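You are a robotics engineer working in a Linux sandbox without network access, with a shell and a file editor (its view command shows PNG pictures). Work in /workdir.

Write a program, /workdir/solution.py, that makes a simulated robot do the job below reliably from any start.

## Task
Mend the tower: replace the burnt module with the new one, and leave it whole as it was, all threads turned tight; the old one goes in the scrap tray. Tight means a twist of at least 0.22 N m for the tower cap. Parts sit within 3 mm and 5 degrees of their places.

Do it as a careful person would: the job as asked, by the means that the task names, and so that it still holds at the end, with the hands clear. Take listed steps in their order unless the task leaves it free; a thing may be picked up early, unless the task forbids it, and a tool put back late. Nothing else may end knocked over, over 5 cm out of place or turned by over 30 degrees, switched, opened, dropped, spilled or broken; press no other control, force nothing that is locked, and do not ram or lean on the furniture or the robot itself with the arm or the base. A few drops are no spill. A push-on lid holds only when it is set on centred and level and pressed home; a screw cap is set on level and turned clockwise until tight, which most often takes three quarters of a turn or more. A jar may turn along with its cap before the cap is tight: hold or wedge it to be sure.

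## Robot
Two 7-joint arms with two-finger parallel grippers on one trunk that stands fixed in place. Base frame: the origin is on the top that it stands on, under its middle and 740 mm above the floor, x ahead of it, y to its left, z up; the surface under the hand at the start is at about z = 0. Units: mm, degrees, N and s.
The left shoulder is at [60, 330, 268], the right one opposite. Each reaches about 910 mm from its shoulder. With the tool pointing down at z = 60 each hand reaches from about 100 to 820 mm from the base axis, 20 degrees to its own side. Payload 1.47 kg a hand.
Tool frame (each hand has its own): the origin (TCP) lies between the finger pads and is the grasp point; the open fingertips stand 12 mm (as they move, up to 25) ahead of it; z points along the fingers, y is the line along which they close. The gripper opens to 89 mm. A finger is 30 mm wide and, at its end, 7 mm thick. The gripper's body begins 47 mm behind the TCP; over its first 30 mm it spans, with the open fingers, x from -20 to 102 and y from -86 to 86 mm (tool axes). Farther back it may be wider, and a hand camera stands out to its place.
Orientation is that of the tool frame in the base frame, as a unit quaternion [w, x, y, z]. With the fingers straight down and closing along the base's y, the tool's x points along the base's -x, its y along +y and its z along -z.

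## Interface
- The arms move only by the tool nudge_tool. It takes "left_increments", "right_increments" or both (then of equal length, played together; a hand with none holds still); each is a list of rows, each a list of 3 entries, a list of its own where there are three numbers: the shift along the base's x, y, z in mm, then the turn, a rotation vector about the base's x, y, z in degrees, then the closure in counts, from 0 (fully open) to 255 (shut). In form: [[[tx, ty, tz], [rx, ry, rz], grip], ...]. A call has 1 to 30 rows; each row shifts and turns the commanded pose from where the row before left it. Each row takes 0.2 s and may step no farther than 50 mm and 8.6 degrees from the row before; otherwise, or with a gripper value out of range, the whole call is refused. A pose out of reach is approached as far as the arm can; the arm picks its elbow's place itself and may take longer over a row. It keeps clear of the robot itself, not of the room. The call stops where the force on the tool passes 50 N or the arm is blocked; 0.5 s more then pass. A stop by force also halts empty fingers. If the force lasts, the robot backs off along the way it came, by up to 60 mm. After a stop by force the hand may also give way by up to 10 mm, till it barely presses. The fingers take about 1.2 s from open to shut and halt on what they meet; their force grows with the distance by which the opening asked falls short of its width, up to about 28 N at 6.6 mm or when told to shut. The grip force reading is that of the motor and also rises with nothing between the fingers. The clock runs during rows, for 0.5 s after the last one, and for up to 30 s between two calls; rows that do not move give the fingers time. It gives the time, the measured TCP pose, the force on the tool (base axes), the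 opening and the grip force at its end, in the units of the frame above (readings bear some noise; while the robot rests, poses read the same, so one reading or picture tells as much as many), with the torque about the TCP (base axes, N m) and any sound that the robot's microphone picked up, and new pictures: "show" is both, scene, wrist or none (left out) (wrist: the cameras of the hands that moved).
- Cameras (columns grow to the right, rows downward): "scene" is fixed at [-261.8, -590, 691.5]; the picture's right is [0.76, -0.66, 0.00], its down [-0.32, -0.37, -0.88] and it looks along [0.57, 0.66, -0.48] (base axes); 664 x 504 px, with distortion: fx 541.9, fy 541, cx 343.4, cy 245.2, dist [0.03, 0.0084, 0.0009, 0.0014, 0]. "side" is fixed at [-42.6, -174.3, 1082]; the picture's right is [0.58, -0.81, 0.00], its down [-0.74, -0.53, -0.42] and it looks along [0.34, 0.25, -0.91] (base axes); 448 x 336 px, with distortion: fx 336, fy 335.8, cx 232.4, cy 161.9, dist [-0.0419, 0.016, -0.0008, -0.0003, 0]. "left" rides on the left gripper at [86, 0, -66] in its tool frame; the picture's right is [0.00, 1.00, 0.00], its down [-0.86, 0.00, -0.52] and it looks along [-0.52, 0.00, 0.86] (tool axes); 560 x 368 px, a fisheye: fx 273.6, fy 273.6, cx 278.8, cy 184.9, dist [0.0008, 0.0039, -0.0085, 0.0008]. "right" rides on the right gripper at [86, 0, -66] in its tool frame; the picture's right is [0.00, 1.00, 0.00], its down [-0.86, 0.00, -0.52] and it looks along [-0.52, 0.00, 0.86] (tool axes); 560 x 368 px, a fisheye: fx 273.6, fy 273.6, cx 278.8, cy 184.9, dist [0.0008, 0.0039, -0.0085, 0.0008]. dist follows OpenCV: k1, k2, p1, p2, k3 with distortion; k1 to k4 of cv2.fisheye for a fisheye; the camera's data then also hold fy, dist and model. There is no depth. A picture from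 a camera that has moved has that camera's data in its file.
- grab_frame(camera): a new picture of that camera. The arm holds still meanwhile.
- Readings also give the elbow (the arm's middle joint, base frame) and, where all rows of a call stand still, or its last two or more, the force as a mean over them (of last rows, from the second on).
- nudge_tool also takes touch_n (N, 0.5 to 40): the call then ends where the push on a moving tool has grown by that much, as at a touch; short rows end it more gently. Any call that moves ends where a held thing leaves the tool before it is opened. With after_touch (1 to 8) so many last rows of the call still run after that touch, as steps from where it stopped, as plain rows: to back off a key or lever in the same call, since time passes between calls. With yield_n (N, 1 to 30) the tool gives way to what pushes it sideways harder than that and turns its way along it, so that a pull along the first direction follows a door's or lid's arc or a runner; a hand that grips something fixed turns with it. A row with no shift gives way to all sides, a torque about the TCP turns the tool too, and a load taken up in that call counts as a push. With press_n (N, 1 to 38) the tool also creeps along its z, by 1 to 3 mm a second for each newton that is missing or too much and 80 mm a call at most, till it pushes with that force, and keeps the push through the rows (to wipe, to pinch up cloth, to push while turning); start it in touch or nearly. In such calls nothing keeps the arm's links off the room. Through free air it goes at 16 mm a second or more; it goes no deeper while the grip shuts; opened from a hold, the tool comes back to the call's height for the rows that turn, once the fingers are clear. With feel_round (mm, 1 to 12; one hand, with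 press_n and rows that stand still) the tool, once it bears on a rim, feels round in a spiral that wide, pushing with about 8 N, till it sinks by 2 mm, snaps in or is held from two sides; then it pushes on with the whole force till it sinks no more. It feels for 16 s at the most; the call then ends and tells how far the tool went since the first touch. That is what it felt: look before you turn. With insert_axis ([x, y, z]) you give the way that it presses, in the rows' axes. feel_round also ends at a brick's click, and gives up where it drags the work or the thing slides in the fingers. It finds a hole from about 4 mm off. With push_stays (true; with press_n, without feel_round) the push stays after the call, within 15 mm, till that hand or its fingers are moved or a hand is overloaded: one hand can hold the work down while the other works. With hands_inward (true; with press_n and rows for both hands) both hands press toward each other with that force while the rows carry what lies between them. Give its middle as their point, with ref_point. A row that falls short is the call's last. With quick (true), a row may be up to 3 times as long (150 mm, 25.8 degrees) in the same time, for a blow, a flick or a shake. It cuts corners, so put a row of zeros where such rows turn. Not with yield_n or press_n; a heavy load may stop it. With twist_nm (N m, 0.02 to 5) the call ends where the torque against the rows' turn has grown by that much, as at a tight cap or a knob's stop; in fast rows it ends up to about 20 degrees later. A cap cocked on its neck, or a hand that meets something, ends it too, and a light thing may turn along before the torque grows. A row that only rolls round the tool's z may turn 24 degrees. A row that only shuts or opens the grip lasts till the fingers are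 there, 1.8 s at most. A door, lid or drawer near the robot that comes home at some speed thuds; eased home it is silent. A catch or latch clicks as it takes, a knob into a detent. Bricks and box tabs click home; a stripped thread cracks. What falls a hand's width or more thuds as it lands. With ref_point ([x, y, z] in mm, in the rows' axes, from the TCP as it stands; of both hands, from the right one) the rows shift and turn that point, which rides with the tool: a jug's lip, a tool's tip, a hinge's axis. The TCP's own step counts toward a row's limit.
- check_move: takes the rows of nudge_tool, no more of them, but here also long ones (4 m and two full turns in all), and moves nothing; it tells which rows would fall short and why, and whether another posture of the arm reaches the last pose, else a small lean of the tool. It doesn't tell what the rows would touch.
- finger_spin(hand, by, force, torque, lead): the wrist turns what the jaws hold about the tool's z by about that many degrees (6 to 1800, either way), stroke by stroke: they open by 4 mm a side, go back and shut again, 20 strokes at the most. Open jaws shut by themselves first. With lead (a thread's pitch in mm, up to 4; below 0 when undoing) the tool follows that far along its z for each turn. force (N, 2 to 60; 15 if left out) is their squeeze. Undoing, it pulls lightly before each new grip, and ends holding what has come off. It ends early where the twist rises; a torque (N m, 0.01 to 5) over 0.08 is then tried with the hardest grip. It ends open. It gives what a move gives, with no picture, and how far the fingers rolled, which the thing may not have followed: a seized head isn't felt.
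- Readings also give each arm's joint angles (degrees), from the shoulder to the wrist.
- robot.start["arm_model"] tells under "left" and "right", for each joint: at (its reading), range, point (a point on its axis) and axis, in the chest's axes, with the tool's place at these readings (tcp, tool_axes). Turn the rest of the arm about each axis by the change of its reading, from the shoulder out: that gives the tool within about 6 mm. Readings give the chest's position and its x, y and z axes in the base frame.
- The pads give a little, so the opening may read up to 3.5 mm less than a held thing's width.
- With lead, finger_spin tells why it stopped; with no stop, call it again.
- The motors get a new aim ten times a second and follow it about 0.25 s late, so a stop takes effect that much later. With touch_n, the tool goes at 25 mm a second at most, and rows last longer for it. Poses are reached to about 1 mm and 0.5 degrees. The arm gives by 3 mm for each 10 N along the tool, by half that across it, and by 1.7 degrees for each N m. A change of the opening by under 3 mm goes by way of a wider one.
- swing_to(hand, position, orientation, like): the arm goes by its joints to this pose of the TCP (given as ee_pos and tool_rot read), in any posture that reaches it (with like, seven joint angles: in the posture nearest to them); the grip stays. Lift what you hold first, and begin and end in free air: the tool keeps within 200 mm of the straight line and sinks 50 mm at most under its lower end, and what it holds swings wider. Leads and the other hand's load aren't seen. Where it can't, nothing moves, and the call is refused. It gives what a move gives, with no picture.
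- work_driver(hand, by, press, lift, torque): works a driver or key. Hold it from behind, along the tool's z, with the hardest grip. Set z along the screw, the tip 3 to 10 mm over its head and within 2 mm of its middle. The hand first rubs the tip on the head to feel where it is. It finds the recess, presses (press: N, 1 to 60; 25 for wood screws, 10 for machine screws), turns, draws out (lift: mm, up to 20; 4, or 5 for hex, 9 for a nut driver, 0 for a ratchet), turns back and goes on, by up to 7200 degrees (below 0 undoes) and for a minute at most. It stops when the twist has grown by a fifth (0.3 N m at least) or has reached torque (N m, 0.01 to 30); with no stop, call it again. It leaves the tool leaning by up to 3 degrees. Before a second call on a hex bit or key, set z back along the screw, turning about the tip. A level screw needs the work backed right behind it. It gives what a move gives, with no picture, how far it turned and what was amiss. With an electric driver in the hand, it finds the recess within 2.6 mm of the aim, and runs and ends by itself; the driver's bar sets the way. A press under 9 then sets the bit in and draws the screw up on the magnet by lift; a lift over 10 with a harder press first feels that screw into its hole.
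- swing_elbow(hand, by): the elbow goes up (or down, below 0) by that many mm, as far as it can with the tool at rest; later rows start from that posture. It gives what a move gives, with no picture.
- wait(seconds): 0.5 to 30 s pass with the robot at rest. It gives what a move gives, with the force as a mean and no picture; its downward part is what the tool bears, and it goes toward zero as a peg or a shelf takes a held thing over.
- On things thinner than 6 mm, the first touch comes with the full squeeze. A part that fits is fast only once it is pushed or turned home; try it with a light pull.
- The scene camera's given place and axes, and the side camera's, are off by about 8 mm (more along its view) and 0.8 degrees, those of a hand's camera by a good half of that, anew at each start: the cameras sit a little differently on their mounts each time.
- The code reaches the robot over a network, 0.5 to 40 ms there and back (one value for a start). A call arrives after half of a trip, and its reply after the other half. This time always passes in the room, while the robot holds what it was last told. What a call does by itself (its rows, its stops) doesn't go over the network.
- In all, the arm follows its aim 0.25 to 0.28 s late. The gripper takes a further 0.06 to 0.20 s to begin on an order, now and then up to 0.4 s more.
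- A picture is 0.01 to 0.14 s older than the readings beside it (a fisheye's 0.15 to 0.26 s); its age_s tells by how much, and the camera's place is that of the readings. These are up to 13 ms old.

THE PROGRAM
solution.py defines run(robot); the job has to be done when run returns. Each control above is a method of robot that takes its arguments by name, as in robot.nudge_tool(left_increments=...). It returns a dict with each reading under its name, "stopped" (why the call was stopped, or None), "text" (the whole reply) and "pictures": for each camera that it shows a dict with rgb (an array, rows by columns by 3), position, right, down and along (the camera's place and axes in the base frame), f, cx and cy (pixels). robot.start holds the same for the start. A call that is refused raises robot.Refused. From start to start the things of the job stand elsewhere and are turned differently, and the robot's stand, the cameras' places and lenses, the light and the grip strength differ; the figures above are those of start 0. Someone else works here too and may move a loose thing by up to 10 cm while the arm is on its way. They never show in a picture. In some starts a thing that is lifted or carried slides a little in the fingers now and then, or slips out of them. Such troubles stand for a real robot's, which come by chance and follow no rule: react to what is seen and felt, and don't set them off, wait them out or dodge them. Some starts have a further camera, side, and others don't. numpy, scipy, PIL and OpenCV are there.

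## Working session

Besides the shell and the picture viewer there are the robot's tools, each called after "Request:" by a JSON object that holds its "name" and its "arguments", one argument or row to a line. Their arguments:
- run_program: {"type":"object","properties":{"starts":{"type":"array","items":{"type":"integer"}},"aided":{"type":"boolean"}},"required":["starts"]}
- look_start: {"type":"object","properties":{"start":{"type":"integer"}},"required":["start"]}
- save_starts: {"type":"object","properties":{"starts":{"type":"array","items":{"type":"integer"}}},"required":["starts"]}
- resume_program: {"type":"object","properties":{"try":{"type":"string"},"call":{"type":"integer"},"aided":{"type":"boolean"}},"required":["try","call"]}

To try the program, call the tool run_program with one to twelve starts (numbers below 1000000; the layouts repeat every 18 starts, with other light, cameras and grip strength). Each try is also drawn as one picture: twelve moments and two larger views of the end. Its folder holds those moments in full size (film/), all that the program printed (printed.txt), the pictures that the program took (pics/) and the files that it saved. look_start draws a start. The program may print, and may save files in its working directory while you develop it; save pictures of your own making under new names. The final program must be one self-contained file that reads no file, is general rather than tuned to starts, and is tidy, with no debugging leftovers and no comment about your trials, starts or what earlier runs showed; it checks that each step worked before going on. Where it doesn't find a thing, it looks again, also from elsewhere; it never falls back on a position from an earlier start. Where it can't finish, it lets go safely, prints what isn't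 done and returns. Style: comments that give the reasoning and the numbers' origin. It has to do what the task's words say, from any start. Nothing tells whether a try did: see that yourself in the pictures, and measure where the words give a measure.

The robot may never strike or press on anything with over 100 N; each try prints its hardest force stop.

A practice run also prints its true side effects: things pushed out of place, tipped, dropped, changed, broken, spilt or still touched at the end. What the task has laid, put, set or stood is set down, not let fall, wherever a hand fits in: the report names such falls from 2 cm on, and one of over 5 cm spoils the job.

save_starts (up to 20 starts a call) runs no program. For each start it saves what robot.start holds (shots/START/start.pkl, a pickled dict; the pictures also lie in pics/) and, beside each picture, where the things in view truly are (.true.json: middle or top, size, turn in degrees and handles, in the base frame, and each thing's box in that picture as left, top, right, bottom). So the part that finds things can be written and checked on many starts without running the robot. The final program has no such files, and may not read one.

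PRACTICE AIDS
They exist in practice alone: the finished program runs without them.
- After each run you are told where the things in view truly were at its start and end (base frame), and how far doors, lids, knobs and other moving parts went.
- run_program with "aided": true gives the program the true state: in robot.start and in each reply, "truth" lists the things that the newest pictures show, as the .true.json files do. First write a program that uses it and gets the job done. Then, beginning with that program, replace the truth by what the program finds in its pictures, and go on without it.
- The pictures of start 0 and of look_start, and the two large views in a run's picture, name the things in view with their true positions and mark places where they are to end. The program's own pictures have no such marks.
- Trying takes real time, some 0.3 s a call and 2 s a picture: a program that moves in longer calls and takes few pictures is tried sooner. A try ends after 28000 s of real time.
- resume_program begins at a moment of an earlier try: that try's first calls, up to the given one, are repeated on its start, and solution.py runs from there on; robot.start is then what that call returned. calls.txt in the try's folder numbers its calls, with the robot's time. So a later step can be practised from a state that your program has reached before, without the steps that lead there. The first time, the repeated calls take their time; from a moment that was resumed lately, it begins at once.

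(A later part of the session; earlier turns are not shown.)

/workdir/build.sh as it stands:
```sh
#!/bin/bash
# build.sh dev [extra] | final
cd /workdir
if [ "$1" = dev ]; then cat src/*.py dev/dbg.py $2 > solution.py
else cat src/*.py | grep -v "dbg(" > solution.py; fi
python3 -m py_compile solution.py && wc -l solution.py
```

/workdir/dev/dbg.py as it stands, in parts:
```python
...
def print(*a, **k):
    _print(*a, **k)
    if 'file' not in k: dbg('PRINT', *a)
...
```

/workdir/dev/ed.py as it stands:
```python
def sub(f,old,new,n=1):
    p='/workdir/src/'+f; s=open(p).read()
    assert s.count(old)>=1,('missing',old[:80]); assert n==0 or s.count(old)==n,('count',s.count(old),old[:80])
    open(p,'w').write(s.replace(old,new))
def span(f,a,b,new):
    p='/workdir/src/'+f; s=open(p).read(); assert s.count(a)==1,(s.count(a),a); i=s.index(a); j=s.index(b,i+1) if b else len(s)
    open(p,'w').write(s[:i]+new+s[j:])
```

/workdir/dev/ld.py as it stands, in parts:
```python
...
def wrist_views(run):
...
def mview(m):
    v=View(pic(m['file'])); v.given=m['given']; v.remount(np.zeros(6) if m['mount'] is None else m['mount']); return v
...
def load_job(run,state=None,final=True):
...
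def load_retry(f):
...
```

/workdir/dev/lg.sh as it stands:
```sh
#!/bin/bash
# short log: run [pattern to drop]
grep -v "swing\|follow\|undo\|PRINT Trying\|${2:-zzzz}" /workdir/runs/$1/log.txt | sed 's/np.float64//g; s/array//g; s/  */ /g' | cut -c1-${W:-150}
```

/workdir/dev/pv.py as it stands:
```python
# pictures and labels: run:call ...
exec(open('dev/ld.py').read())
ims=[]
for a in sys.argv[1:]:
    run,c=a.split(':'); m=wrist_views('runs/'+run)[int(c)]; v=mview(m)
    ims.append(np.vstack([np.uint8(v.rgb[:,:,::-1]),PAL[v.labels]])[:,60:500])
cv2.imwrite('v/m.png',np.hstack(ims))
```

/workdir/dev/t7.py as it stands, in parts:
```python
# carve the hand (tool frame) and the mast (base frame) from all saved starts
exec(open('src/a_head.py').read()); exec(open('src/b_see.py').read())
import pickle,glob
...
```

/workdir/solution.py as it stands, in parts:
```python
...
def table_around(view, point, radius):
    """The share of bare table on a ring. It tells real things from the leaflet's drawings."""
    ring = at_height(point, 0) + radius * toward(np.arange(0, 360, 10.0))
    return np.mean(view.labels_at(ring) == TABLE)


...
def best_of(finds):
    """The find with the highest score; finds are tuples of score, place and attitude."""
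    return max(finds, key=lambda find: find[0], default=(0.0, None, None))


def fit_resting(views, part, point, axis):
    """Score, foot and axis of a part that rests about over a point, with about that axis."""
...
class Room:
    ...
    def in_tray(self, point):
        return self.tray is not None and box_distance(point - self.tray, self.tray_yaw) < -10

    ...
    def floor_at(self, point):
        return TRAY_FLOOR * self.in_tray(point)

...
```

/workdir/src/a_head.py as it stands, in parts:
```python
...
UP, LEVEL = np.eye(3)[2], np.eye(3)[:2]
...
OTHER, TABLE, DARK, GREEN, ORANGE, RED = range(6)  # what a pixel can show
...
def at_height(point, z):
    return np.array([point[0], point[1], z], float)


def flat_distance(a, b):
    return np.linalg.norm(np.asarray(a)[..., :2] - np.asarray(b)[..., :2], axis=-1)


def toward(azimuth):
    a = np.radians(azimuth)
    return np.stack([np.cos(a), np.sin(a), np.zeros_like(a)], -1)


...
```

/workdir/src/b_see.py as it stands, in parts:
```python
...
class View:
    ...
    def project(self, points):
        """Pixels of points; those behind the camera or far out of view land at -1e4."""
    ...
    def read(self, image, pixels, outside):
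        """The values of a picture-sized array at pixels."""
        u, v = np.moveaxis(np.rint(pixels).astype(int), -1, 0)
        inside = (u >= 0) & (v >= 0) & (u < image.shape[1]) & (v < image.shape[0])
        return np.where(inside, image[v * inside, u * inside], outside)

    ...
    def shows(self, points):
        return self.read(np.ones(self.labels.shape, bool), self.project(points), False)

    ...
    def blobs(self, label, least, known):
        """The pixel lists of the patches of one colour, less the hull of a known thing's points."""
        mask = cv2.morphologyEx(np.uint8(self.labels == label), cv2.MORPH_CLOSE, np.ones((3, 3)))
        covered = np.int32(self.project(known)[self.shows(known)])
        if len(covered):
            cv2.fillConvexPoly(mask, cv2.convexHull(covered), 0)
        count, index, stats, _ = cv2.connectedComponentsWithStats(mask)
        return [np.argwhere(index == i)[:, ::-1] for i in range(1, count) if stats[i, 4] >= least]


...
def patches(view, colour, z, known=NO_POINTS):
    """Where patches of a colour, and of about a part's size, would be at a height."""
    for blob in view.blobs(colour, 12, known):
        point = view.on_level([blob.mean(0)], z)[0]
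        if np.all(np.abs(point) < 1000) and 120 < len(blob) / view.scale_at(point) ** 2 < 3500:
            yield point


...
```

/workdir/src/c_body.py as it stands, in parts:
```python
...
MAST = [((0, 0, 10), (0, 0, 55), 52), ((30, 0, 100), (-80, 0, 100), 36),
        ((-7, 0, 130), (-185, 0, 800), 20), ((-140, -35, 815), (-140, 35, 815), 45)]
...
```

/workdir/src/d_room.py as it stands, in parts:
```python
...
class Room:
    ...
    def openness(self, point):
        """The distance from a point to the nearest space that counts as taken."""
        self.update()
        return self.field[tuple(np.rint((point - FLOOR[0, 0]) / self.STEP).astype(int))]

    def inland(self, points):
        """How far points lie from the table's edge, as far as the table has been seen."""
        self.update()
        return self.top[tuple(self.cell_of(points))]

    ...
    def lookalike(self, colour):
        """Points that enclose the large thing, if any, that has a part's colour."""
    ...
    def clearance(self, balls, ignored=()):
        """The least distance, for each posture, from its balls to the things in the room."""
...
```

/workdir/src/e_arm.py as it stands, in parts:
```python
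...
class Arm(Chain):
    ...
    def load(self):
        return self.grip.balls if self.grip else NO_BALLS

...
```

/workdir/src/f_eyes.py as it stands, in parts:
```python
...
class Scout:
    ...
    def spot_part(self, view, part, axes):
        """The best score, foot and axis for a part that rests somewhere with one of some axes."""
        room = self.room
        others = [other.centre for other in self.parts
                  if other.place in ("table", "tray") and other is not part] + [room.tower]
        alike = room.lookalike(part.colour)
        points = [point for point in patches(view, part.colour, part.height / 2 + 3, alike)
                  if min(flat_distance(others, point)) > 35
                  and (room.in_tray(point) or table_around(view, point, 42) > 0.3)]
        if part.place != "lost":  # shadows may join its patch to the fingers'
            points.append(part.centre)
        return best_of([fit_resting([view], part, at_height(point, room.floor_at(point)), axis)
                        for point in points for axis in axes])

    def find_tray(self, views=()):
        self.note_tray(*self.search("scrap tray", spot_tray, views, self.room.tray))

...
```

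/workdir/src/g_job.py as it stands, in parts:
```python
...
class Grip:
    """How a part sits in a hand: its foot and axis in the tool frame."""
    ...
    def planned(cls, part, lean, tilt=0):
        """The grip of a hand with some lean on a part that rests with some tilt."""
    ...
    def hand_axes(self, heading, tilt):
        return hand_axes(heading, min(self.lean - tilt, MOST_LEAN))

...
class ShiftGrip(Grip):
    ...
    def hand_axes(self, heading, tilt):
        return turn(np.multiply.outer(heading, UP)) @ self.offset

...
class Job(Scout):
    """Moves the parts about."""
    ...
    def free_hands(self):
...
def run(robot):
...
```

```bash
cd /workdir; dev/lg.sh 030_start16 "level route\|TRUTH-model\|way " | sed -n '/^\[409/,$p' | head -24 | cut -c1-130; grep -n -B6 -A6 "stray 1[0-9][0-9]\.\|stray [6-9][0-9]\." runs/030_start13/log.txt | grep -v TRUTH | sed 's/  */ /g' | cut -c1-200 | head -50
```

```text
[409 669s] FORCED DROP cap [265.2 199.6 191. ]
[410 670s] SOUND heard: thud
[411 672s] RETRY the arm was stopped on its way
[411 672s] RETRY the cap is not in the fingers
[416 677s] on rod? cap 1.2 -18.14
[421 685s] search cap [239.93 197.66 20. ] 0.3 [([705.66, 313.3 , 25. ]), ([-0.16, 0.99, 0. ])]
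[426 699s] search cap [304.81 279.59 20. ] 0.08 [([119.48, 336.85, 0. ]), ([0., 0., 1.])]
[429 702s] search cap [304.81 279.59 20. ] 0.23 [([111.75, 328.71, 25. ]), ([-0.72, 0.69, 0. ])]
[432 707s] search cap [224.85 252.66 20. ] 0.17 [([716.16, 312.98, 25. ]), ([0.68, 0.73, 0. ])]
[437 722s] search cap [157.64 269.54 20. ] 0.45 [([510.66, 284.42, 25. ]), ([-0.96, 0.27, 0. ])]
[442 734s] search cap [255.46 528.04 20. ] 0.32 [([ 74.58, 368.12, 25. ]), ([-0.2 , 0.98, 0. ])]
[446 740s] search cap [510.66 284.42 20. ] 0.15 [([46.16, 12.24, 25. ]), ([0.03, 1. , 0. ])]
[451 750s] search cap [430.25 416.74 20. ] 0.45 [([413.98, 4. , 25. ]), ([-0.67, 0.75, 0. ])]
[457 762s] search cap [413.98 4. 20. ] 0.08 [([527.88, 589.93, 25. ]), ([-0.01, 1. , 0. ])]
[462 771s] search cap [157.64 269.54 20. ] 0.4 [([ 90.47, 354.33, 21. ]), ([ 0., 0., -1.])]
[467 782s] search cap [ 90.47 354.33 20. ] 0.51 [([104.81, 348.27, 0. ]), ([0., 0., 1.])]
[467 782s] TRUTH-seen cap [ 323.19 -186.27 0.5 ] tilt 180 0
[473 790s] found again cap 0.54 [([100.56, 347.75, 21. ]), ([ 0., 0., -1.])]
[473 790s] TRUTH-seen cap [ 327.44 -185.75 0.5 ] tilt 180 180
[476 796s] RETRY no hand can get at the cap
[479 800s] RETRY no hand can get at the cap
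[482 805s] RETRY no hand can get at the cap
[486 814s] RETRY no hand can get at the cap
[489 818s] RETRY no hand can get at the cap
61-[60 119s] follow [-189. 19. 597.] stray 32.57
62-[61 119s] REFUSED swing_to right [-166. 35. 604.] [ 28. 11. 133. 75. -60. 111. -3.]
63-[60 119s] RETRY swing_to was refused: it found no way there; nothing moved
64-[61 119s] REFUSED swing_to right [ 80. 92. 665.] [ 18. 9. 113. 64. -69. 117. -19.]
65-[60 119s] RETRY swing_to was refused: it found no way there; nothing moved
66-[61 120s] SHORT nudge_tool ["right hand out of reach, approached as far as the arm can: row 1 (row 1: the arm would meet the robot's body; short by 10.0 mm and 1.0 degrees)"]
67:[61 120s] follow [-188. 19. 598.] stray 173.66
68-[62 120s] REFUSED swing_to right [-46. 86. 634.] [ 25. 10. 122. 69. -65. 115. -11.]
69-[61 120s] RETRY swing_to was refused: it found no way there; nothing moved
70-[61 120s] RETRY the robot refused the way
71-[62 122s] swing right [-213. -366. 741.] [ 67. -28. 100. 15. -36. 134. -23.] 
72-[63 124s] swing right [ -40. -280. 717.] [ 85. -40. 38. 57. -30. 132. -23.] 
73-[64 126s] swing right [ 244. -268. 515.] [100. -53. -22. 97. -24. 131. -23.] 
--
82-[81 160s] REFUSED swing_to right [ 143. -725. 397.] [ 32. -63. -50. 97. -53. 120. 70.]
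83-[80 160s] RETRY swing_to was refused: it found no way there; nothing moved
84-[81 162s] follow [ 277. -591. 450.] stray 14.24
85-[82 164s] follow [ 220. -666. 422.] stray 37.65
86-[83 164s] REFUSED swing_to right [ 219. -666. 425.] [ 41. -61. -46. 97. -48. 121. 53.]
87-[82 164s] RETRY swing_to was refused: it found no way there; nothing moved
88:[83 166s] follow [ 141. -726. 398.] stray 94.66
89-[84 166s] REFUSED swing_to right [ 143. -725. 397.] [ 32. -63. -50. 97. -53. 120. 70.]
90-[83 166s] RETRY swing_to was refused: it found no way there; nothing moved
91-[83 166s] RETRY the robot refused the way
92-[84 169s] swing right [ 295. -505. 482.] [ 73. -64. -31. 96. -44. 134. 25.] off 5
93-[85 171s] swing right [ 244. -268. 515.] [ 97. -52. -22. 97. -23. 130. -26.] 
94-[86 172s] swing left [149. -13. 288.] [ 16. 21. 86. 104. -33. 115. 53.] 
--
434-[577 925s] grip cap drop 0 tip 0.0 share 0.72 open 48.2 still 0.72 slid 0 
435-[577 925s] level route 51 8.55 [[-49.0, 39.0, 12.0, 5.0], [36.0, 23.0, -6.0, 19.0]] True
436-[577 925s] level route 51 8.65 [[56.0, -20.0, -0.0, 5.0], [-11.0, -0.0, -9.0, 23.0]] True
437-[578 930s] follow [ 255. -107. 94.] stray 51.42
438-[579 931s] swing right [ 254. -107. 94.] [119. 29. -59. 127. 1. 80. 147.] 
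439:[580 933s] follow [ 253. -101. 92.] stray 104.0
440-[581 934s] swing right [ 253. -101. 93.] [141. 31. -82. 136. 12. 70. 137.] 
441:[582 936s] follow [242. -93. 92.] stray 81.49
442-[583 937s] swing right [243. -93. 93.] [ 159. 43. -100. 147. 35. 63. 114.] 
443-[584 939s] follow [230. -84. 93.] stray 50.55
444-[585 940s] swing right [230. -83. 92.] [ 167. 53. -107. 155. 56. 63. 92.] 
445-[586 942s] follow [217. -75. 93.] stray 20.72
446-[587 943s] swing right [217. -74. 93.] [ 168. 57. -112. 161. 71. 68. 73.] 
447-[588 945s] follow [208. -64. 95.] stray 39.26
--
492-[618 988s] grip cap drop 5.12 tip 0.9 share 0.57 open 49.4 still 0.57 slid 0 
493-[618 988s] level route 51 2.88 [[-8.0, -9.0, -4.0, -3.0], [-17.0, 19.0, -11.0, -6.0]] True
494-[619 993s] swing left [166. 136. 603.] [ 70. -21. -4. 68. -2. 133. -4.] 
495-[619 993s] level route 51 2.33 [[-2.0, 5.0, -3.0, -7.0], [-1.0, 6.0, 4.0, 1.0]] True
496-[620 996s] follow [190. -28. 93.] stray 8.14
497-[621 998s] follow [194. -31. 92.] stray 3.25
498:[622 1000s] follow [195. -35. 94.] stray 71.6
```

```bash
cd /workdir; python3 dev/pv.py 030_start16:421 030_start16:426 030_start16:446
```

```text
(no output)
```

View /workdir/v/m.png

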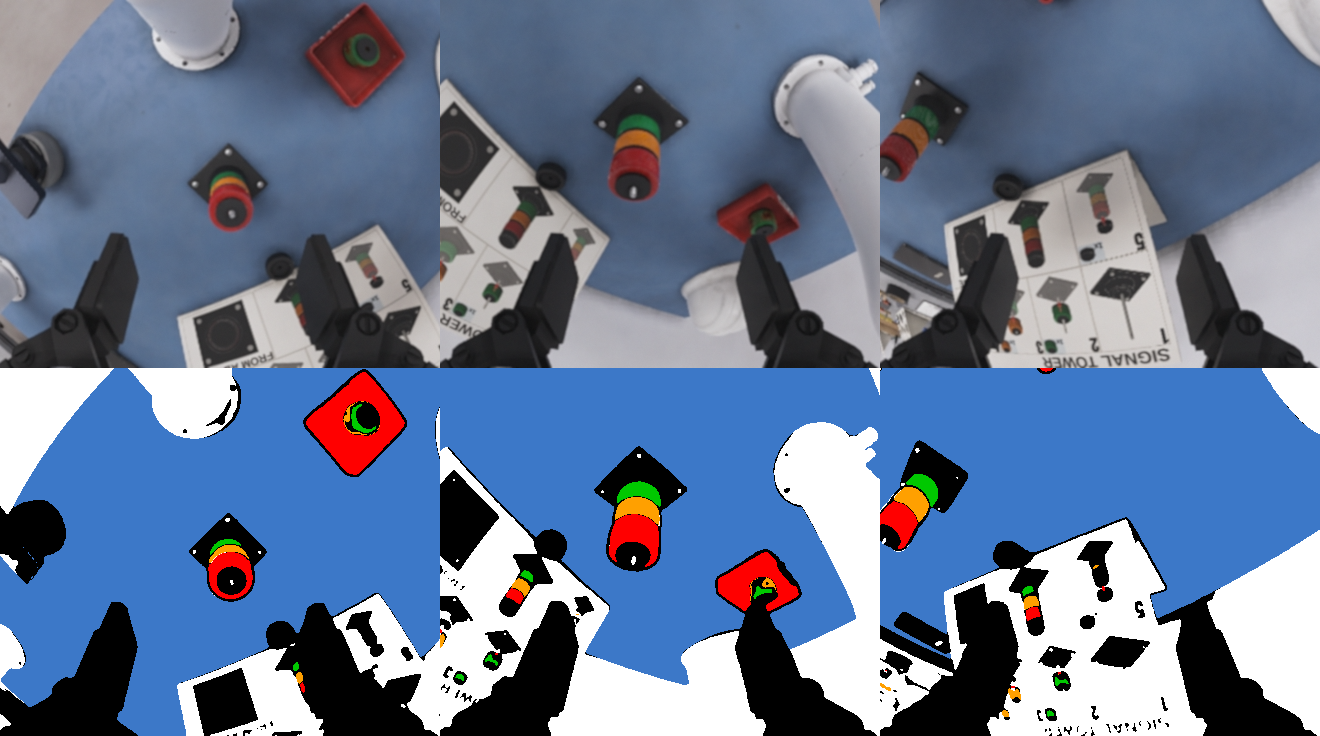

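```bash
cd /workdir; cat > /tmp/t3.py <<'E'
exec(open('dev/ld.py').read())
import re
from multiprocessing import Pool
axes=[UP,-UP,*toward(np.arange(0,360,45.0))]
def one(run):
    out=[]; L=open(run+'/log.txt').read().split('\n'); W=None
    for l in L:
        m=re.match(r'\[(\d+) .*?\] (search|refresh) cap',l)
        if not m: continue
        c=int(m[1]); W=W or wrist_views(run)
        if m[2]=='search':
            f=max((f for f in glob.glob(run+'/retry_*') if int(f.split('_')[-1][:-4])<=c),key=lambda f:int(f.split('_')[-1][:-4]))
            j=load_retry(f); j.cap.place='lost'; r=j.spot_part(mview(W[c]),j.cap,axes)
        else:
            j=load_job(run); j.cap.place='lost'; r=j.spot_part(mview(W[c]),j.cap,[UP])
        out.append((run[5:],c,m[2],round(float(r[0]),2),None if r[1] is None else r[1][:2].round().tolist()))
    return out
runs=sorted(glob.glob('runs/029_*')+glob.glob('runs/030_*')+glob.glob('runs/024_*'))
with Pool(4) as p: R=sum(p.map(one,runs),[])
pickle.dump(R,open(sys.argv[1],'wb'))
E
nproc; time python3 /tmp/t3.py /tmp/old.pkl; cat > /tmp/e1.py <<'E'
exec(open('/workdir/dev/ed.py').read())
sub('b_see.py','''        covered = np.int32(self.project(known)[self.shows(known)])
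''','''        if label == DARK:  # thin shadows along edges would tie the cap to other things
            mask = cv2.morphologyEx(np.uint8(self.labels == DARK), cv2.MORPH_OPEN, np.ones((7, 7)))
        covered = np.int32(self.project(known)[self.shows(known)])
''')
sub('f_eyes.py','''        alike = room.lookalike(part.colour)
        points = [point for point in patches(view, part.colour, part.height / 2 + 3, alike)
                  if min(flat_distance(others, point)) > 35
''','''        bases = [arm.shoulder for arm in self.arms] + [MAST[0][0]]
        alike = room.lookalike(part.colour)
        points = [point for point in patches(view, part.colour, part.height / 2 + 3, alike)
                  if min(flat_distance(others, point)) > 35 and min(flat_distance(bases, point)) > 65
''')
E
python3 /tmp/e1.py; python3 /tmp/t3.py /tmp/new.pkl; python3 - <<'E'
import pickle
a,b=(pickle.load(open(f'/tmp/{n}.pkl','rb')) for n in ('old','new'))
print(len(a))
for x,y in zip(a,b):
    if abs(x[3]-y[3])>0.08 and max(x[3],y[3])>0.42: print(*x,'->',*y[3:])
E
```

```text
2
152
029_start10 423 search 0.14 [102.0, 326.0] -> 0.9 [268.0, 38.0]
029_start14 596 refresh 0.36 [365.0, -183.0] -> 0.66 [255.0, -99.0]
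029_start14 614 refresh 0.28 [71.0, -298.0] -> 0.44 [225.0, -53.0]
029_start14 621 refresh 0.24 [135.0, -137.0] -> 0.51 [253.0, -104.0]
029_start14 624 search 0.33 [99.0, 334.0] -> 0.76 [173.0, -59.0]
029_start14 635 search 0.16 [370.0, -173.0] -> 0.73 [278.0, -106.0]
029_start14 640 search 0.54 [277.0, -83.0] -> 0.73 [183.0, -55.0]
029_start14 644 search 0.34 [352.0, -169.0] -> 0.71 [251.0, -111.0]
029_start14 662 search 0.41 [364.0, -301.0] -> 0.73 [210.0, -48.0]
029_start4 110 search 0.43 [597.0, 712.0] -> 0.0 None
029_start4 145 search 0.46 [91.0, 359.0] -> 0.0 None
030_start13 572 refresh 0.48 [175.0, -87.0] -> 0.82 [244.0, -117.0]
030_start16 432 search 0.17 [716.0, 313.0] -> 0.75 [430.0, 162.0]
030_start16 437 search 0.45 [511.0, 284.0] -> 0.32 [429.0, 165.0]
030_start16 442 search 0.32 [75.0, 368.0] -> 0.51 [789.0, 282.0]
030_start16 451 search 0.45 [414.0, 4.0] -> 0.69 [429.0, 161.0]
030_start16 457 search 0.08 [528.0, 590.0] -> 0.57 [255.0, 527.0]
030_start16 462 search 0.4 [90.0, 354.0] -> 0.7 [429.0, 162.0]
030_start16 467 search 0.51 [105.0, 348.0] -> 0.74 [429.0, 162.0]
real	1m1.114s
user	1m54.817s
sys	0m1.664s
```

```bash
cd /workdir; cat dev/x_res.py; cat dev/dbg.py | head -120
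```

```text
RESUME='/workdir/runs/020_start200/state_5_135.pkl'
def _drop(j):
    dbg('FORCED DROP', j.arm.position); j.arm.set_fingers(95); j.arm.set_fingers(SHUT); raise Retry('dropped')
_sd = Job.set_down
def _s(j, foot, o):
    if 'a' not in _S: _S['a'] = 1; _drop(j)
    _sd(j, foot, o)
Job.set_down = _s
_fr = Job.find_rod
def _f(j, o, d):
    _fr(j, o, d)
    if 'b' not in _S: _S['b'] = 1; _drop(j)
Job.find_rod = _f


# ---- development only
import pickle as _pk, time as _time, traceback as _tb
np.set_printoptions(suppress=True, precision=2, linewidth=200)
_S = {'t': 0, 'n': 0, 'calls': 0, 'truth': None}
def dbg(*a):
    with open('log.txt', 'a') as f:
        print(f"[{_S['calls']} {_S['t']:.0f}s]", *[round(float(x), 2) if isinstance(x, (float, np.floating)) else x for x in a], file=f)
class _Spy:
    def __init__(s, r): s._r = r; s.start = r.start; s.Refused = r.Refused
    def __getattr__(s, name):
        def f(**kw):
            _S['calls'] += 1
            try: r = getattr(s._r, name)(**kw)
            except s.Refused as x:
                dbg('REFUSED', name, *([kw['hand'], np.round(kw['position']), np.round(kw['like'])] if name == 'swing_to' else [str(kw)[:200], x])); _S['refused'] = kw; _S['calls'] -= 1; raise
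            _S['t'] = r.get('time_s', _S['t'])
            if r.get('truth'): _S['truth'] = r['truth']
            st = r.get('stopped')
            if st and 'as was asked' not in st and 'amount asked' not in st: dbg('STOP', name, st)
            if 'short' in r['text'] or 'out of reach' in r['text']: dbg('SHORT', name, [l for l in r['text'].split('\n') if 'short' in l or 'out of reach' in l])
            for l in r['text'].split('\n'):
                if 'sound' in l or 'heard' in l or 'thud' in l: dbg('SOUND', l)
            if name == 'swing_to':
                e = np.abs(np.array(r[kw['hand'] + '_joint angles']) - kw['like']).max()
                dbg('  swing', kw['hand'], np.round(kw['position']), np.round(kw['like']), 'off %.0f' % e if e > 4 else '')
            return r
        return f
_view = Arm.view
def _v(self):
    v = _view(self)
    _pk.dump(dict(call=_S['calls'], side=self.side, given=v.given, mount=self.mount, tcp=self.position, R=self.orientation, truth=_S['truth'],
                  grip=self.grip and (self.grip.part.name, self.grip.foot, self.grip.axis, None)), open('views.pkl', 'ab'))
    return v
Arm.view = _v
_print = print
def print(*a, **k):
    _print(*a, **k)
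    if 'file' not in k: dbg('PRINT', *a)
_run = run
_init = Job.__init__
def _i(self, r): _init(self, r); _S['job'] = self
Job.__init__ = _i
def run(robot):
    t0 = _time.time(); c0 = _time.process_time()
    try: _run(_Spy(robot))
    finally:
        r = _S['job'].room
        _pk.dump(dict(bare=r.bare, explained=r.explained, unseen=np.packbits(r.unseen), inside=r.inside, tower=r.tower, tray=r.tray, tray_yaw=r.tray_yaw), open('room.pkl', 'wb'))
        _print('sim %.0f s, %d calls, real %.0f s, cpu %.0f s' % (_S['t'], _S['calls'], _time.time() - t0, _time.process_time() - c0))
import os as _os, json as _js, copy as _cp
_persist = Job.persist
def _state(j):
    r = j.room
    return dict(parts=[dict(p.__dict__) for p in j.parts], tight=j.tight, arm=j.arms.index(j.arm), looks=j.looks,
                arms=[dict(mount=a.mount, closure=a.closure, clear_height=a.clear_height) for a in j.arms],
                room={k: getattr(r, k) for k in ('tower', 'tray', 'tray_yaw', 'inside', 'bare', 'explained', 'unseen')})
def _p(self, step, *a):
    if _S.get('depth'): return _persist(self, step, *a)
    _S['step'] = _S.get('step', -1) + 1
    if _S['step'] < _S.get('from', 0): return
    _pk.dump(dict(_state(self), step=_S['step'], start=_S['start']), open(f"state_{_S['step']}_{_S['calls']}.pkl", 'wb'))
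    _S['depth'] = 1
    try: return _persist(self, step, *a)
    finally: _S['depth'] = 0
Job.persist = _p
def _i(self, r):
    res = globals().get('RESUME')
    if res:
        st = _pk.load(open(res, 'rb')); now = r.start; r.start = st['start']
    _S['start'] = r.start
    _init(self, r); _S['job'] = self
    if res:
        self.rig.call('wait', seconds=0.5); _S['from'] = st['step']; _S['calls'] += int(res.split('_')[-1][:-4])
        for p, d in zip(self.parts, st['parts']): p.__dict__.update(d)
        for p, d in zip(self.arms, st['arms']): p.__dict__.update(d)
        self.room.__dict__.update(st['room']); self.tight, self.arm, self.looks = st['tight'], self.arms[st['arm']], st['looks']
Job.__init__ = _i
_hold = Job.check_hold
def _h(self):
    z = _hold(self); p = self.arm.grip.part
    for t in _S['truth'] or []:
        if p.name in t['name'] and _S.get('lt') != _S['calls']:
            _S['lt'] = _S['calls']; ax = self.arm.orientation @ self.arm.grip.axis
            e = np.array(t['centre']) - p.foot - ax * (p.height / 2 + .3)
            if np.abs(e).max() > 1.2 or abs(t.get('tilt', 0) - angle(ax, UP)) > 2: dbg('   TRUTH-model', e, 'tilt', t.get('tilt'), angle(ax, UP))
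    return z
Job.check_hold = _h
_note = Job.note_part
def _n(self, p, foot, axis):
    _note(self, p, foot, axis)
    for t in _S['truth'] or []:
        if p.name in t['name']: dbg('   TRUTH-seen', p.name, np.array(t['centre']) - p.centre, 'tilt', t.get('tilt'), p.tilt)
Job.note_part = _n
def _ri(self, msg):
    Exception.__init__(self, msg); dbg('RETRY', msg); j = _S.get('job')
    if j and 'was refused' not in msg and _S.setdefault('dumps', 0) < 12:
        _S['dumps'] += 1; st = _state(j); g = j.arm.grip; l = j.pilot.latest
        _pk.dump(dict(st, start=_S['start'], reading={k: v for k, v in j.rig.reading.items() if k != 'pictures'}, route=_S.get('route'), refused=_S.get('refused'),
                      grip=g and (j.parts.index(g.part), g.foot, g.axis), latest=l and (j.arms.index(l.arm), l.positions, l.orientations, l.postures, l.cost)), open(f"retry_{_S['calls']}.pkl", 'wb'))
Retry.__init__ = _ri
_route = Pilot.route
def _r(self, arm, goal, obstacles=NO_BALLS):
    _S['route'] = self.arms.index(arm), goal, obstacles
    return _route(self, arm, goal, obstacles)
Pilot.route = _r
```

```bash
cd /workdir; python3 - <<'E'
import pickle
st=pickle.load(open('runs/030_start16/retry_411.pkl','rb')); st['step']=9; print([(p['name'],p['place']) for p in st['parts']])
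pickle.dump(st,open('dev/state_9_411.pkl','wb'))
E
echo "RESUME='/workdir/dev/state_9_411.pkl'" > dev/x_r2.py; cat >> dev/x_r2.py <<'E'
_fa = Job.find_again
def _x(j, part): j.free_hands(); _fa(j, part)
Job.find_again = _x
E
./build.sh dev dev/x_r2.py; sed -n 408,413p runs/030_start16/calls.txt | cut -c1-120
```

```text
[('burnt module', 'tray'), ('new module', 'rod'), ('orange module', 'rod'), ('red module', 'rod'), ('cap', 'lost')]
2005 solution.py
408 667.0 s nudge_tool
409 669.0 s nudge_tool
410 670.1 s nudge_tool
411 671.7 s nudge_tool
412 673.2 s nudge_tool
413 674.4 s nudge_tool
```

Request:
{"name": "resume_program", "arguments": {
  "try": "030_start16",
  "call": 411,
  "aided": true
}}

```text
start 16: the program ran to its end; ended at 803 s after 91 calls; force stops 0; side effects: none; picture: runs/031_start16/film.png
truly, at the start (base frame, mm): new module middle [182.0, 16.0, 19.0], turned 148.0 degrees; orange module middle [260.0, 200.0, 72.0], turned -90.0 degrees; red module middle [260.0, 200.0, 104.0], turned -90.0 degrees; tower cap middle [260.0, 200.0, 128.0], turned -90.0 degrees; burnt module middle [260.0, 200.0, 41.0], turned -90.0 degrees; scrap top [250.0, 490.0, 4.0], turned -90.0 degrees; tower leaflet middle [539.0, 114.0, 133.0], turned -107.0 degrees; scrap tray middle [250.0, 490.0, 15.0], turned -90.0 degrees
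truly, at the end (base frame, mm): new module middle [260.0, 200.0, 41.0], turned -162.0 degrees; orange module middle [260.0, 200.0, 73.0], turned 110.0 degrees; red module middle [260.0, 199.0, 105.0], turned -73.0 degrees; tower cap middle [428.0, 162.0, 11.0], turned -127.0 degrees; burnt module middle [249.0, 495.0, 23.0], turned 10.0 degrees; scrap top [250.0, 490.0, 4.0], turned -90.0 degrees
Trying again: no hand can get at the cap.
Trying again: no hand can get at the cap.
Trying again: no hand can get at the cap.
Trying again: no hand can get at the cap.
Trying again: no hand can get at the cap.
Trying again: no hand can get at the cap.
Trying again: no hand can get at the cap.
Trying again: no hand can get at the cap.
Trying again: no hand can get at the cap.
Trying again: no hand can get at the cap.
Trying again: no hand can get at the cap.
Trying again: no hand can get at the cap.
Trying again: no hand can get at the cap.
Trying again: no hand can get at the cap.
Trying again: no hand can get at the cap.
Stopped: fifteen attempts at one step failed. Not done: screw the cap on tight; look the finished work over.
sim 803 s, 502 calls, real 108 s, cpu 33 s
```

```bash
cd /workdir; dev/lg.sh 031_start16 "RETRY no" | tail -12; cat > /tmp/t2.py <<'E'
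exec(open('dev/ld.py').read())
f=sorted(glob.glob('runs/031_start16/retry_*'))[-1]
j=load_retry(f)
p=j.cap; print(p.foot,p.axis,[j.room.openness(at_height(p.foot,z)) for z in (10,30,60,100,200,300)], j.room.inland(p.foot))
arm=j.arms[0]
for lean in (0,-58):
  g=Grip.planned(p,lean,180)
  for h in range(0,360,30):
    o=g.hand_axes(float(h),180); pos=p.foot-o@g.foot
    b=np.c_[pos+arm.hand_balls[:,:3]@o.T,arm.hand_balls[:,3]]
    c=j.room.clearance(b[:,None],(p,)); print(lean,h,c.min().round(),arm.hand_balls[c.argmin()],end=' | ')
E
python3 /tmp/t2.py
```

```text
[412 673s] == screw the cap on tight
[417 678s] on rod? cap 1.17 -17.12
[421 682s] search cap [239.93 197.66 20. ] 0.48 [([313.32, 514.02, 25. ]), ([-1. , -0.02, 0. ])]
[426 690s] search cap [429.48 181.43 20. ] 0.63 [([252.41, 517.78, 25. ]), ([ 0., 0., -1.])]
[431 698s] search cap [252.41 517.78 20. ] 0.52 [([793.13, 267.06, 21. ]), ([ 0., 0., -1.])]
[436 704s] search cap [793.13 267.06 20. ] 0.78 [([427.64, 157.83, 0. ]), ([0., 0., 1.])]
[441 713s] search cap [313.32 514.02 20. ] 0.73 [([428.15, 163.36, 21. ]), ([ 0., 0., -1.])]
[444 719s] search cap [427.64 157.83 20. ] 0.74 [([427.73, 160.94, 21. ]), ([ 0., 0., -1.])]
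[444 719s] TRUTH-seen cap [0.27 1.06 0.5 ] tilt 180 180
[451 729s] found again cap 0.7 [([428.2 , 161.03, 21. ]), ([ 0., 0., -1.])]
[451 729s] TRUTH-seen cap [-0.2 0.97 0.5 ] tilt 180 180
[502 803s] PRINT Stopped: fifteen attempts at one step failed. Not done: screw the cap on tight; look the finished work over.
[428.2  161.03  21.  ] [ 0.  0. -1.] [np.float64(20.0), np.float64(20.0), np.float64(24.49489742783178), np.float64(22.360679774997898), np.float64(73.48469228349535), np.float64(142.12670403551894)] 350.0
0 0 -14.0 [-38.   0. -90.  25.] | 0 30 -12.0 [  0. -25. -68.  22.] | 0 60 -22.0 [  0. -25. -68.  22.] | 0 90 -18.0 [  0. -64. -58.  18.] | 0 120 -20.0 [ 95.   0. -84.  24.] | 0 150 -24.0 [ 95.   0. -84.  24.] | 0 180 -24.0 [ 95.   0. -84.  24.] | 0 210 -14.0 [ 95.   0. -84.  24.] | 0 240 -22.0 [  0.  25. -68.  22.] | 0 270 -18.0 [  0.  64. -58.  18.] | 0 300 -10.0 [  0.   0. -90.  41.] | 0 330 -23.0 [-38.   0. -90.  25.] | -58 0 -41.0 [   0.    0. -125.   41.] | -58 30 -41.0 [   0.    0. -125.   41.] | -58 60 -18.0 [  0. -64. -58.  18.] | -58 90 -16.0 [  0. -53. -32.  16.] | -58 120 -8.0 [ -7.   -41.     5.33   8.  ] | -58 150 4.0 [  7. -41.  12.   8.] | -58 180 -1.0 [   0.    0. -125.   41.] | -58 210 -8.0 [-7.   41.    5.33  8.  ] | -58 240 -18.0 [  0.  64. -58.  18.] | -58 270 -18.0 [  0.  64. -58.  18.] | -58 300 -41.0 [   0.    0. -125.   41.] | -58 330 -41.0 [   0.    0. -125.   41.] | 
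```

```bash
cd /workdir; cat > /tmp/e1.py <<'E'
exec(open('/workdir/dev/ed.py').read())
span('f_eyes.py','''        bases = [arm.shoulder for arm in self.arms] + [MAST[0][0]]
''','    def find_tray','''        bases = [arm.shoulder for arm in self.arms] + [MAST[0][0]]

        def vacant(point):
            return min(flat_distance(others, point)) > 35 and min(flat_distance(bases, point)) > 65

        seen = patches(view, part.colour, part.height / 2 + 3, room.lookalike(part.colour))
        points = [point for point in filter(vacant, seen)
                  if room.in_tray(point) or table_around(view, point, 42) > 0.3]
        if part.place != "lost":  # shadows may join its patch to the fingers'
            points.append(part.centre)
        finds = [fit_resting([view], part, at_height(point, room.floor_at(point)), axis)
                 for point in points for axis in axes]
        return best_of([(score, foot, axis) for score, foot, axis in finds
                        if vacant(foot + axis * part.height / 2)])

''')
E
python3 /tmp/e1.py; python3 /tmp/t3.py /tmp/new2.pkl; python3 - <<'E'
import pickle
a,b=(pickle.load(open(f'/tmp/{n}.pkl','rb')) for n in ('new','new2'))
for x,y in zip(a,b):
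    if abs(x[3]-y[3])>0.02 and max(x[3],y[3])>0.42: print(*x,'->',*y[3:])
E
./build.sh final; awk 'length>100' solution.py; python3 -m pyflakes solution.py 2>&1 | head; grep -n -i "start\b\|trial\|earlier\|run\b\|debug" solution.py
```

```text
030_start16 457 search 0.57 [255.0, 527.0] -> 0.5 [258.0, 539.0]
1878 solution.py
python3.13: No module named pyflakes
62:def turn_between(start, end):
64:    return Rotation.from_matrix(end @ np.swapaxes(start, -1, -2)).as_rotvec(degrees=True)
509:    def __init__(self, start, side):
510:        model = start["arm_model"][side]
514:        self.points = np.array(model["point"]) + start["chest position"]
516:        self.tcp = np.array(model["tcp"]) + start["chest position"]
518:        # The model is given at the start's angles; turning those back restates it at zero.
714:        self.robot, self.reading = robot, robot.start
755:        """Run steps of shift and turn; tells why they were stopped, or None."""
879:    """A run of tool poses that one arm can follow, such as down to a part, and its postures."""
928:        """The best of several runs of poses (arrays: run by pose) for an arm, or None."""
929:        run = np.arange(max(700, 6 * len(positions))) % len(positions)
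931:        near = arm.posture + self.random.normal(0, 25, (len(run), 7))
933:                                   [170, 80, 170, 140, 60, 130, 170], (len(run), 7))
934:        postures = np.where(self.random.random((len(run), 1)) < 0.4, near, afar)
935:        history, worst = np.zeros((len(run), 0, 7)), np.tile([50.0, 40.0, 1.0], (len(run), 1))
937:            postures, able = arm.solve(postures, positions[run, step], orientations[run, step],
942:            gaps = np.full(len(run), -1.0)
950:            run, postures, worst = run[keep], postures[keep], worst[keep]
955:                + np.broadcast_to(costs, len(positions))[run])
956:        lenses = positions[run, 0] + orientations[run, 0] @ LENS
963:        return Station(arm, positions[run[i]], orientations[run[i]], history[i], cost[i])
1156:        cameras = [picture["position"] for picture in robot.start["pictures"].values()]
1164:        """A hand camera's picture of a point, from another side than earlier looks there.
1199:        names = [name for name in ("scene", "side") if name in robot.start["pictures"]]
1283:        views = [View(picture) for picture in self.rig.robot.start["pictures"].values()]
1597:        """Run a step; after a setback free the hands and try afresh, if possible another way."""
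1832:        # A cap that binds early, or stands high, is cocked; it comes off again for a fresh start.
1858:def run(robot):
```

```bash
cd /workdir; cat shots/0/pics/000_side.true.json | head -c 2500
```

```text
{"time_s": 0.0, "things": [{"name": "new module", "centre": [221.0, -93.0, 19.0], "size": [50.0, 50.0, 37.0], "yaw": 39.0, "tilt": 0, "foot_top_z": [0.0, 37.0], "box": [252, 222, 269, 240]}, {"name": "orange module", "centre": [210.0, 100.0, 72.0], "size": [50.0, 50.0, 37.0], "yaw": -90.0, "tilt": 0, "foot_top_z": [54.0, 91.0], "box": [201, 194, 218, 203]}, {"name": "red module", "centre": [210.0, 100.0, 104.0], "size": [50.0, 50.0, 37.0], "yaw": -90.0, "tilt": 0, "foot_top_z": [86.0, 123.0], "box": [200, 188, 217, 201]}, {"name": "tower cap", "centre": [210.0, 100.0, 128.0], "size": [50.0, 50.0, 21.0], "yaw": -90.0, "tilt": 0, "foot_top_z": [118.0, 139.0], "box": [199, 180, 217, 197]}, {"name": "burnt module", "centre": [210.0, 100.0, 41.0], "size": [50.0, 50.0, 37.0], "yaw": -90.0, "tilt": 0, "foot_top_z": [22.0, 59.0], "box": [202, 197, 218, 207]}, {"name": "scrap", "top": [200.0, 390.0, 4.0], "size": [134.0, 104.0], "yaw": -90.0}, {"name": "hard hat", "centre": [430.0, 620.0, 70.0], "size": [225.0, 286.0, 140.0], "yaw": -70.0, "tilt": 0, "foot_top_z": [0.0, 141.0], "box": [111, 45, 171, 116]}, {"name": "notebook", "centre": [370.0, -450.0, 7.0], "size": [155.0, 210.0, 13.0], "yaw": -96.0, "tilt": 0, "foot_top_z": [0.0, 13.0], "box": [343, 220, 420, 303]}, {"name": "tower leaflet", "centre": [525.0, 201.0, 133.0], "size": [420.0, 193.0, 265.0], "yaw": -87.0, "tilt": 0, "foot_top_z": [0.0, 265.0], "box": [180, 38, 311, 169]}, {"name": "scrap tray", "centre": [200.0, 390.0, 15.0], "size": [140.0, 110.0, 30.0], "yaw": -90.0, "tilt": 0, "foot_top_z": [0.0, 30.0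], "box": [136, 135, 168, 179]}]}
```

View /workdir/start0/pics/000_scene.png

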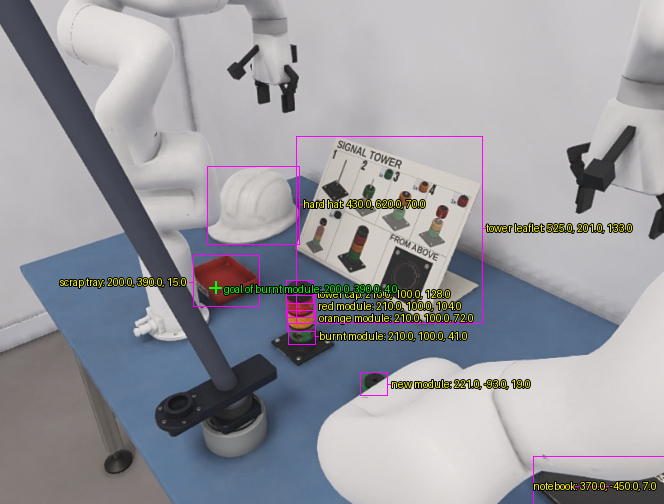

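```bash
cd /workdir; python3 - <<'E'
import glob,json,collections
c=collections.defaultdict(set)
for f in glob.glob('shots/*/pics/*.true.json'):
    for t in json.load(open(f))['things']:
        if t['name']=='burnt module': c[t['centre'][2]].add(int(f.split('/')[1])%18)
print(dict(c))
E
./build.sh final; cp solution.py dev/final_a.py
```

```text
{41.0: {0, 1, 2, 3, 4, 5, 6, 7, 8, 9, 10, 11, 12, 13, 14, 15, 16, 17}}
1878 solution.py
```

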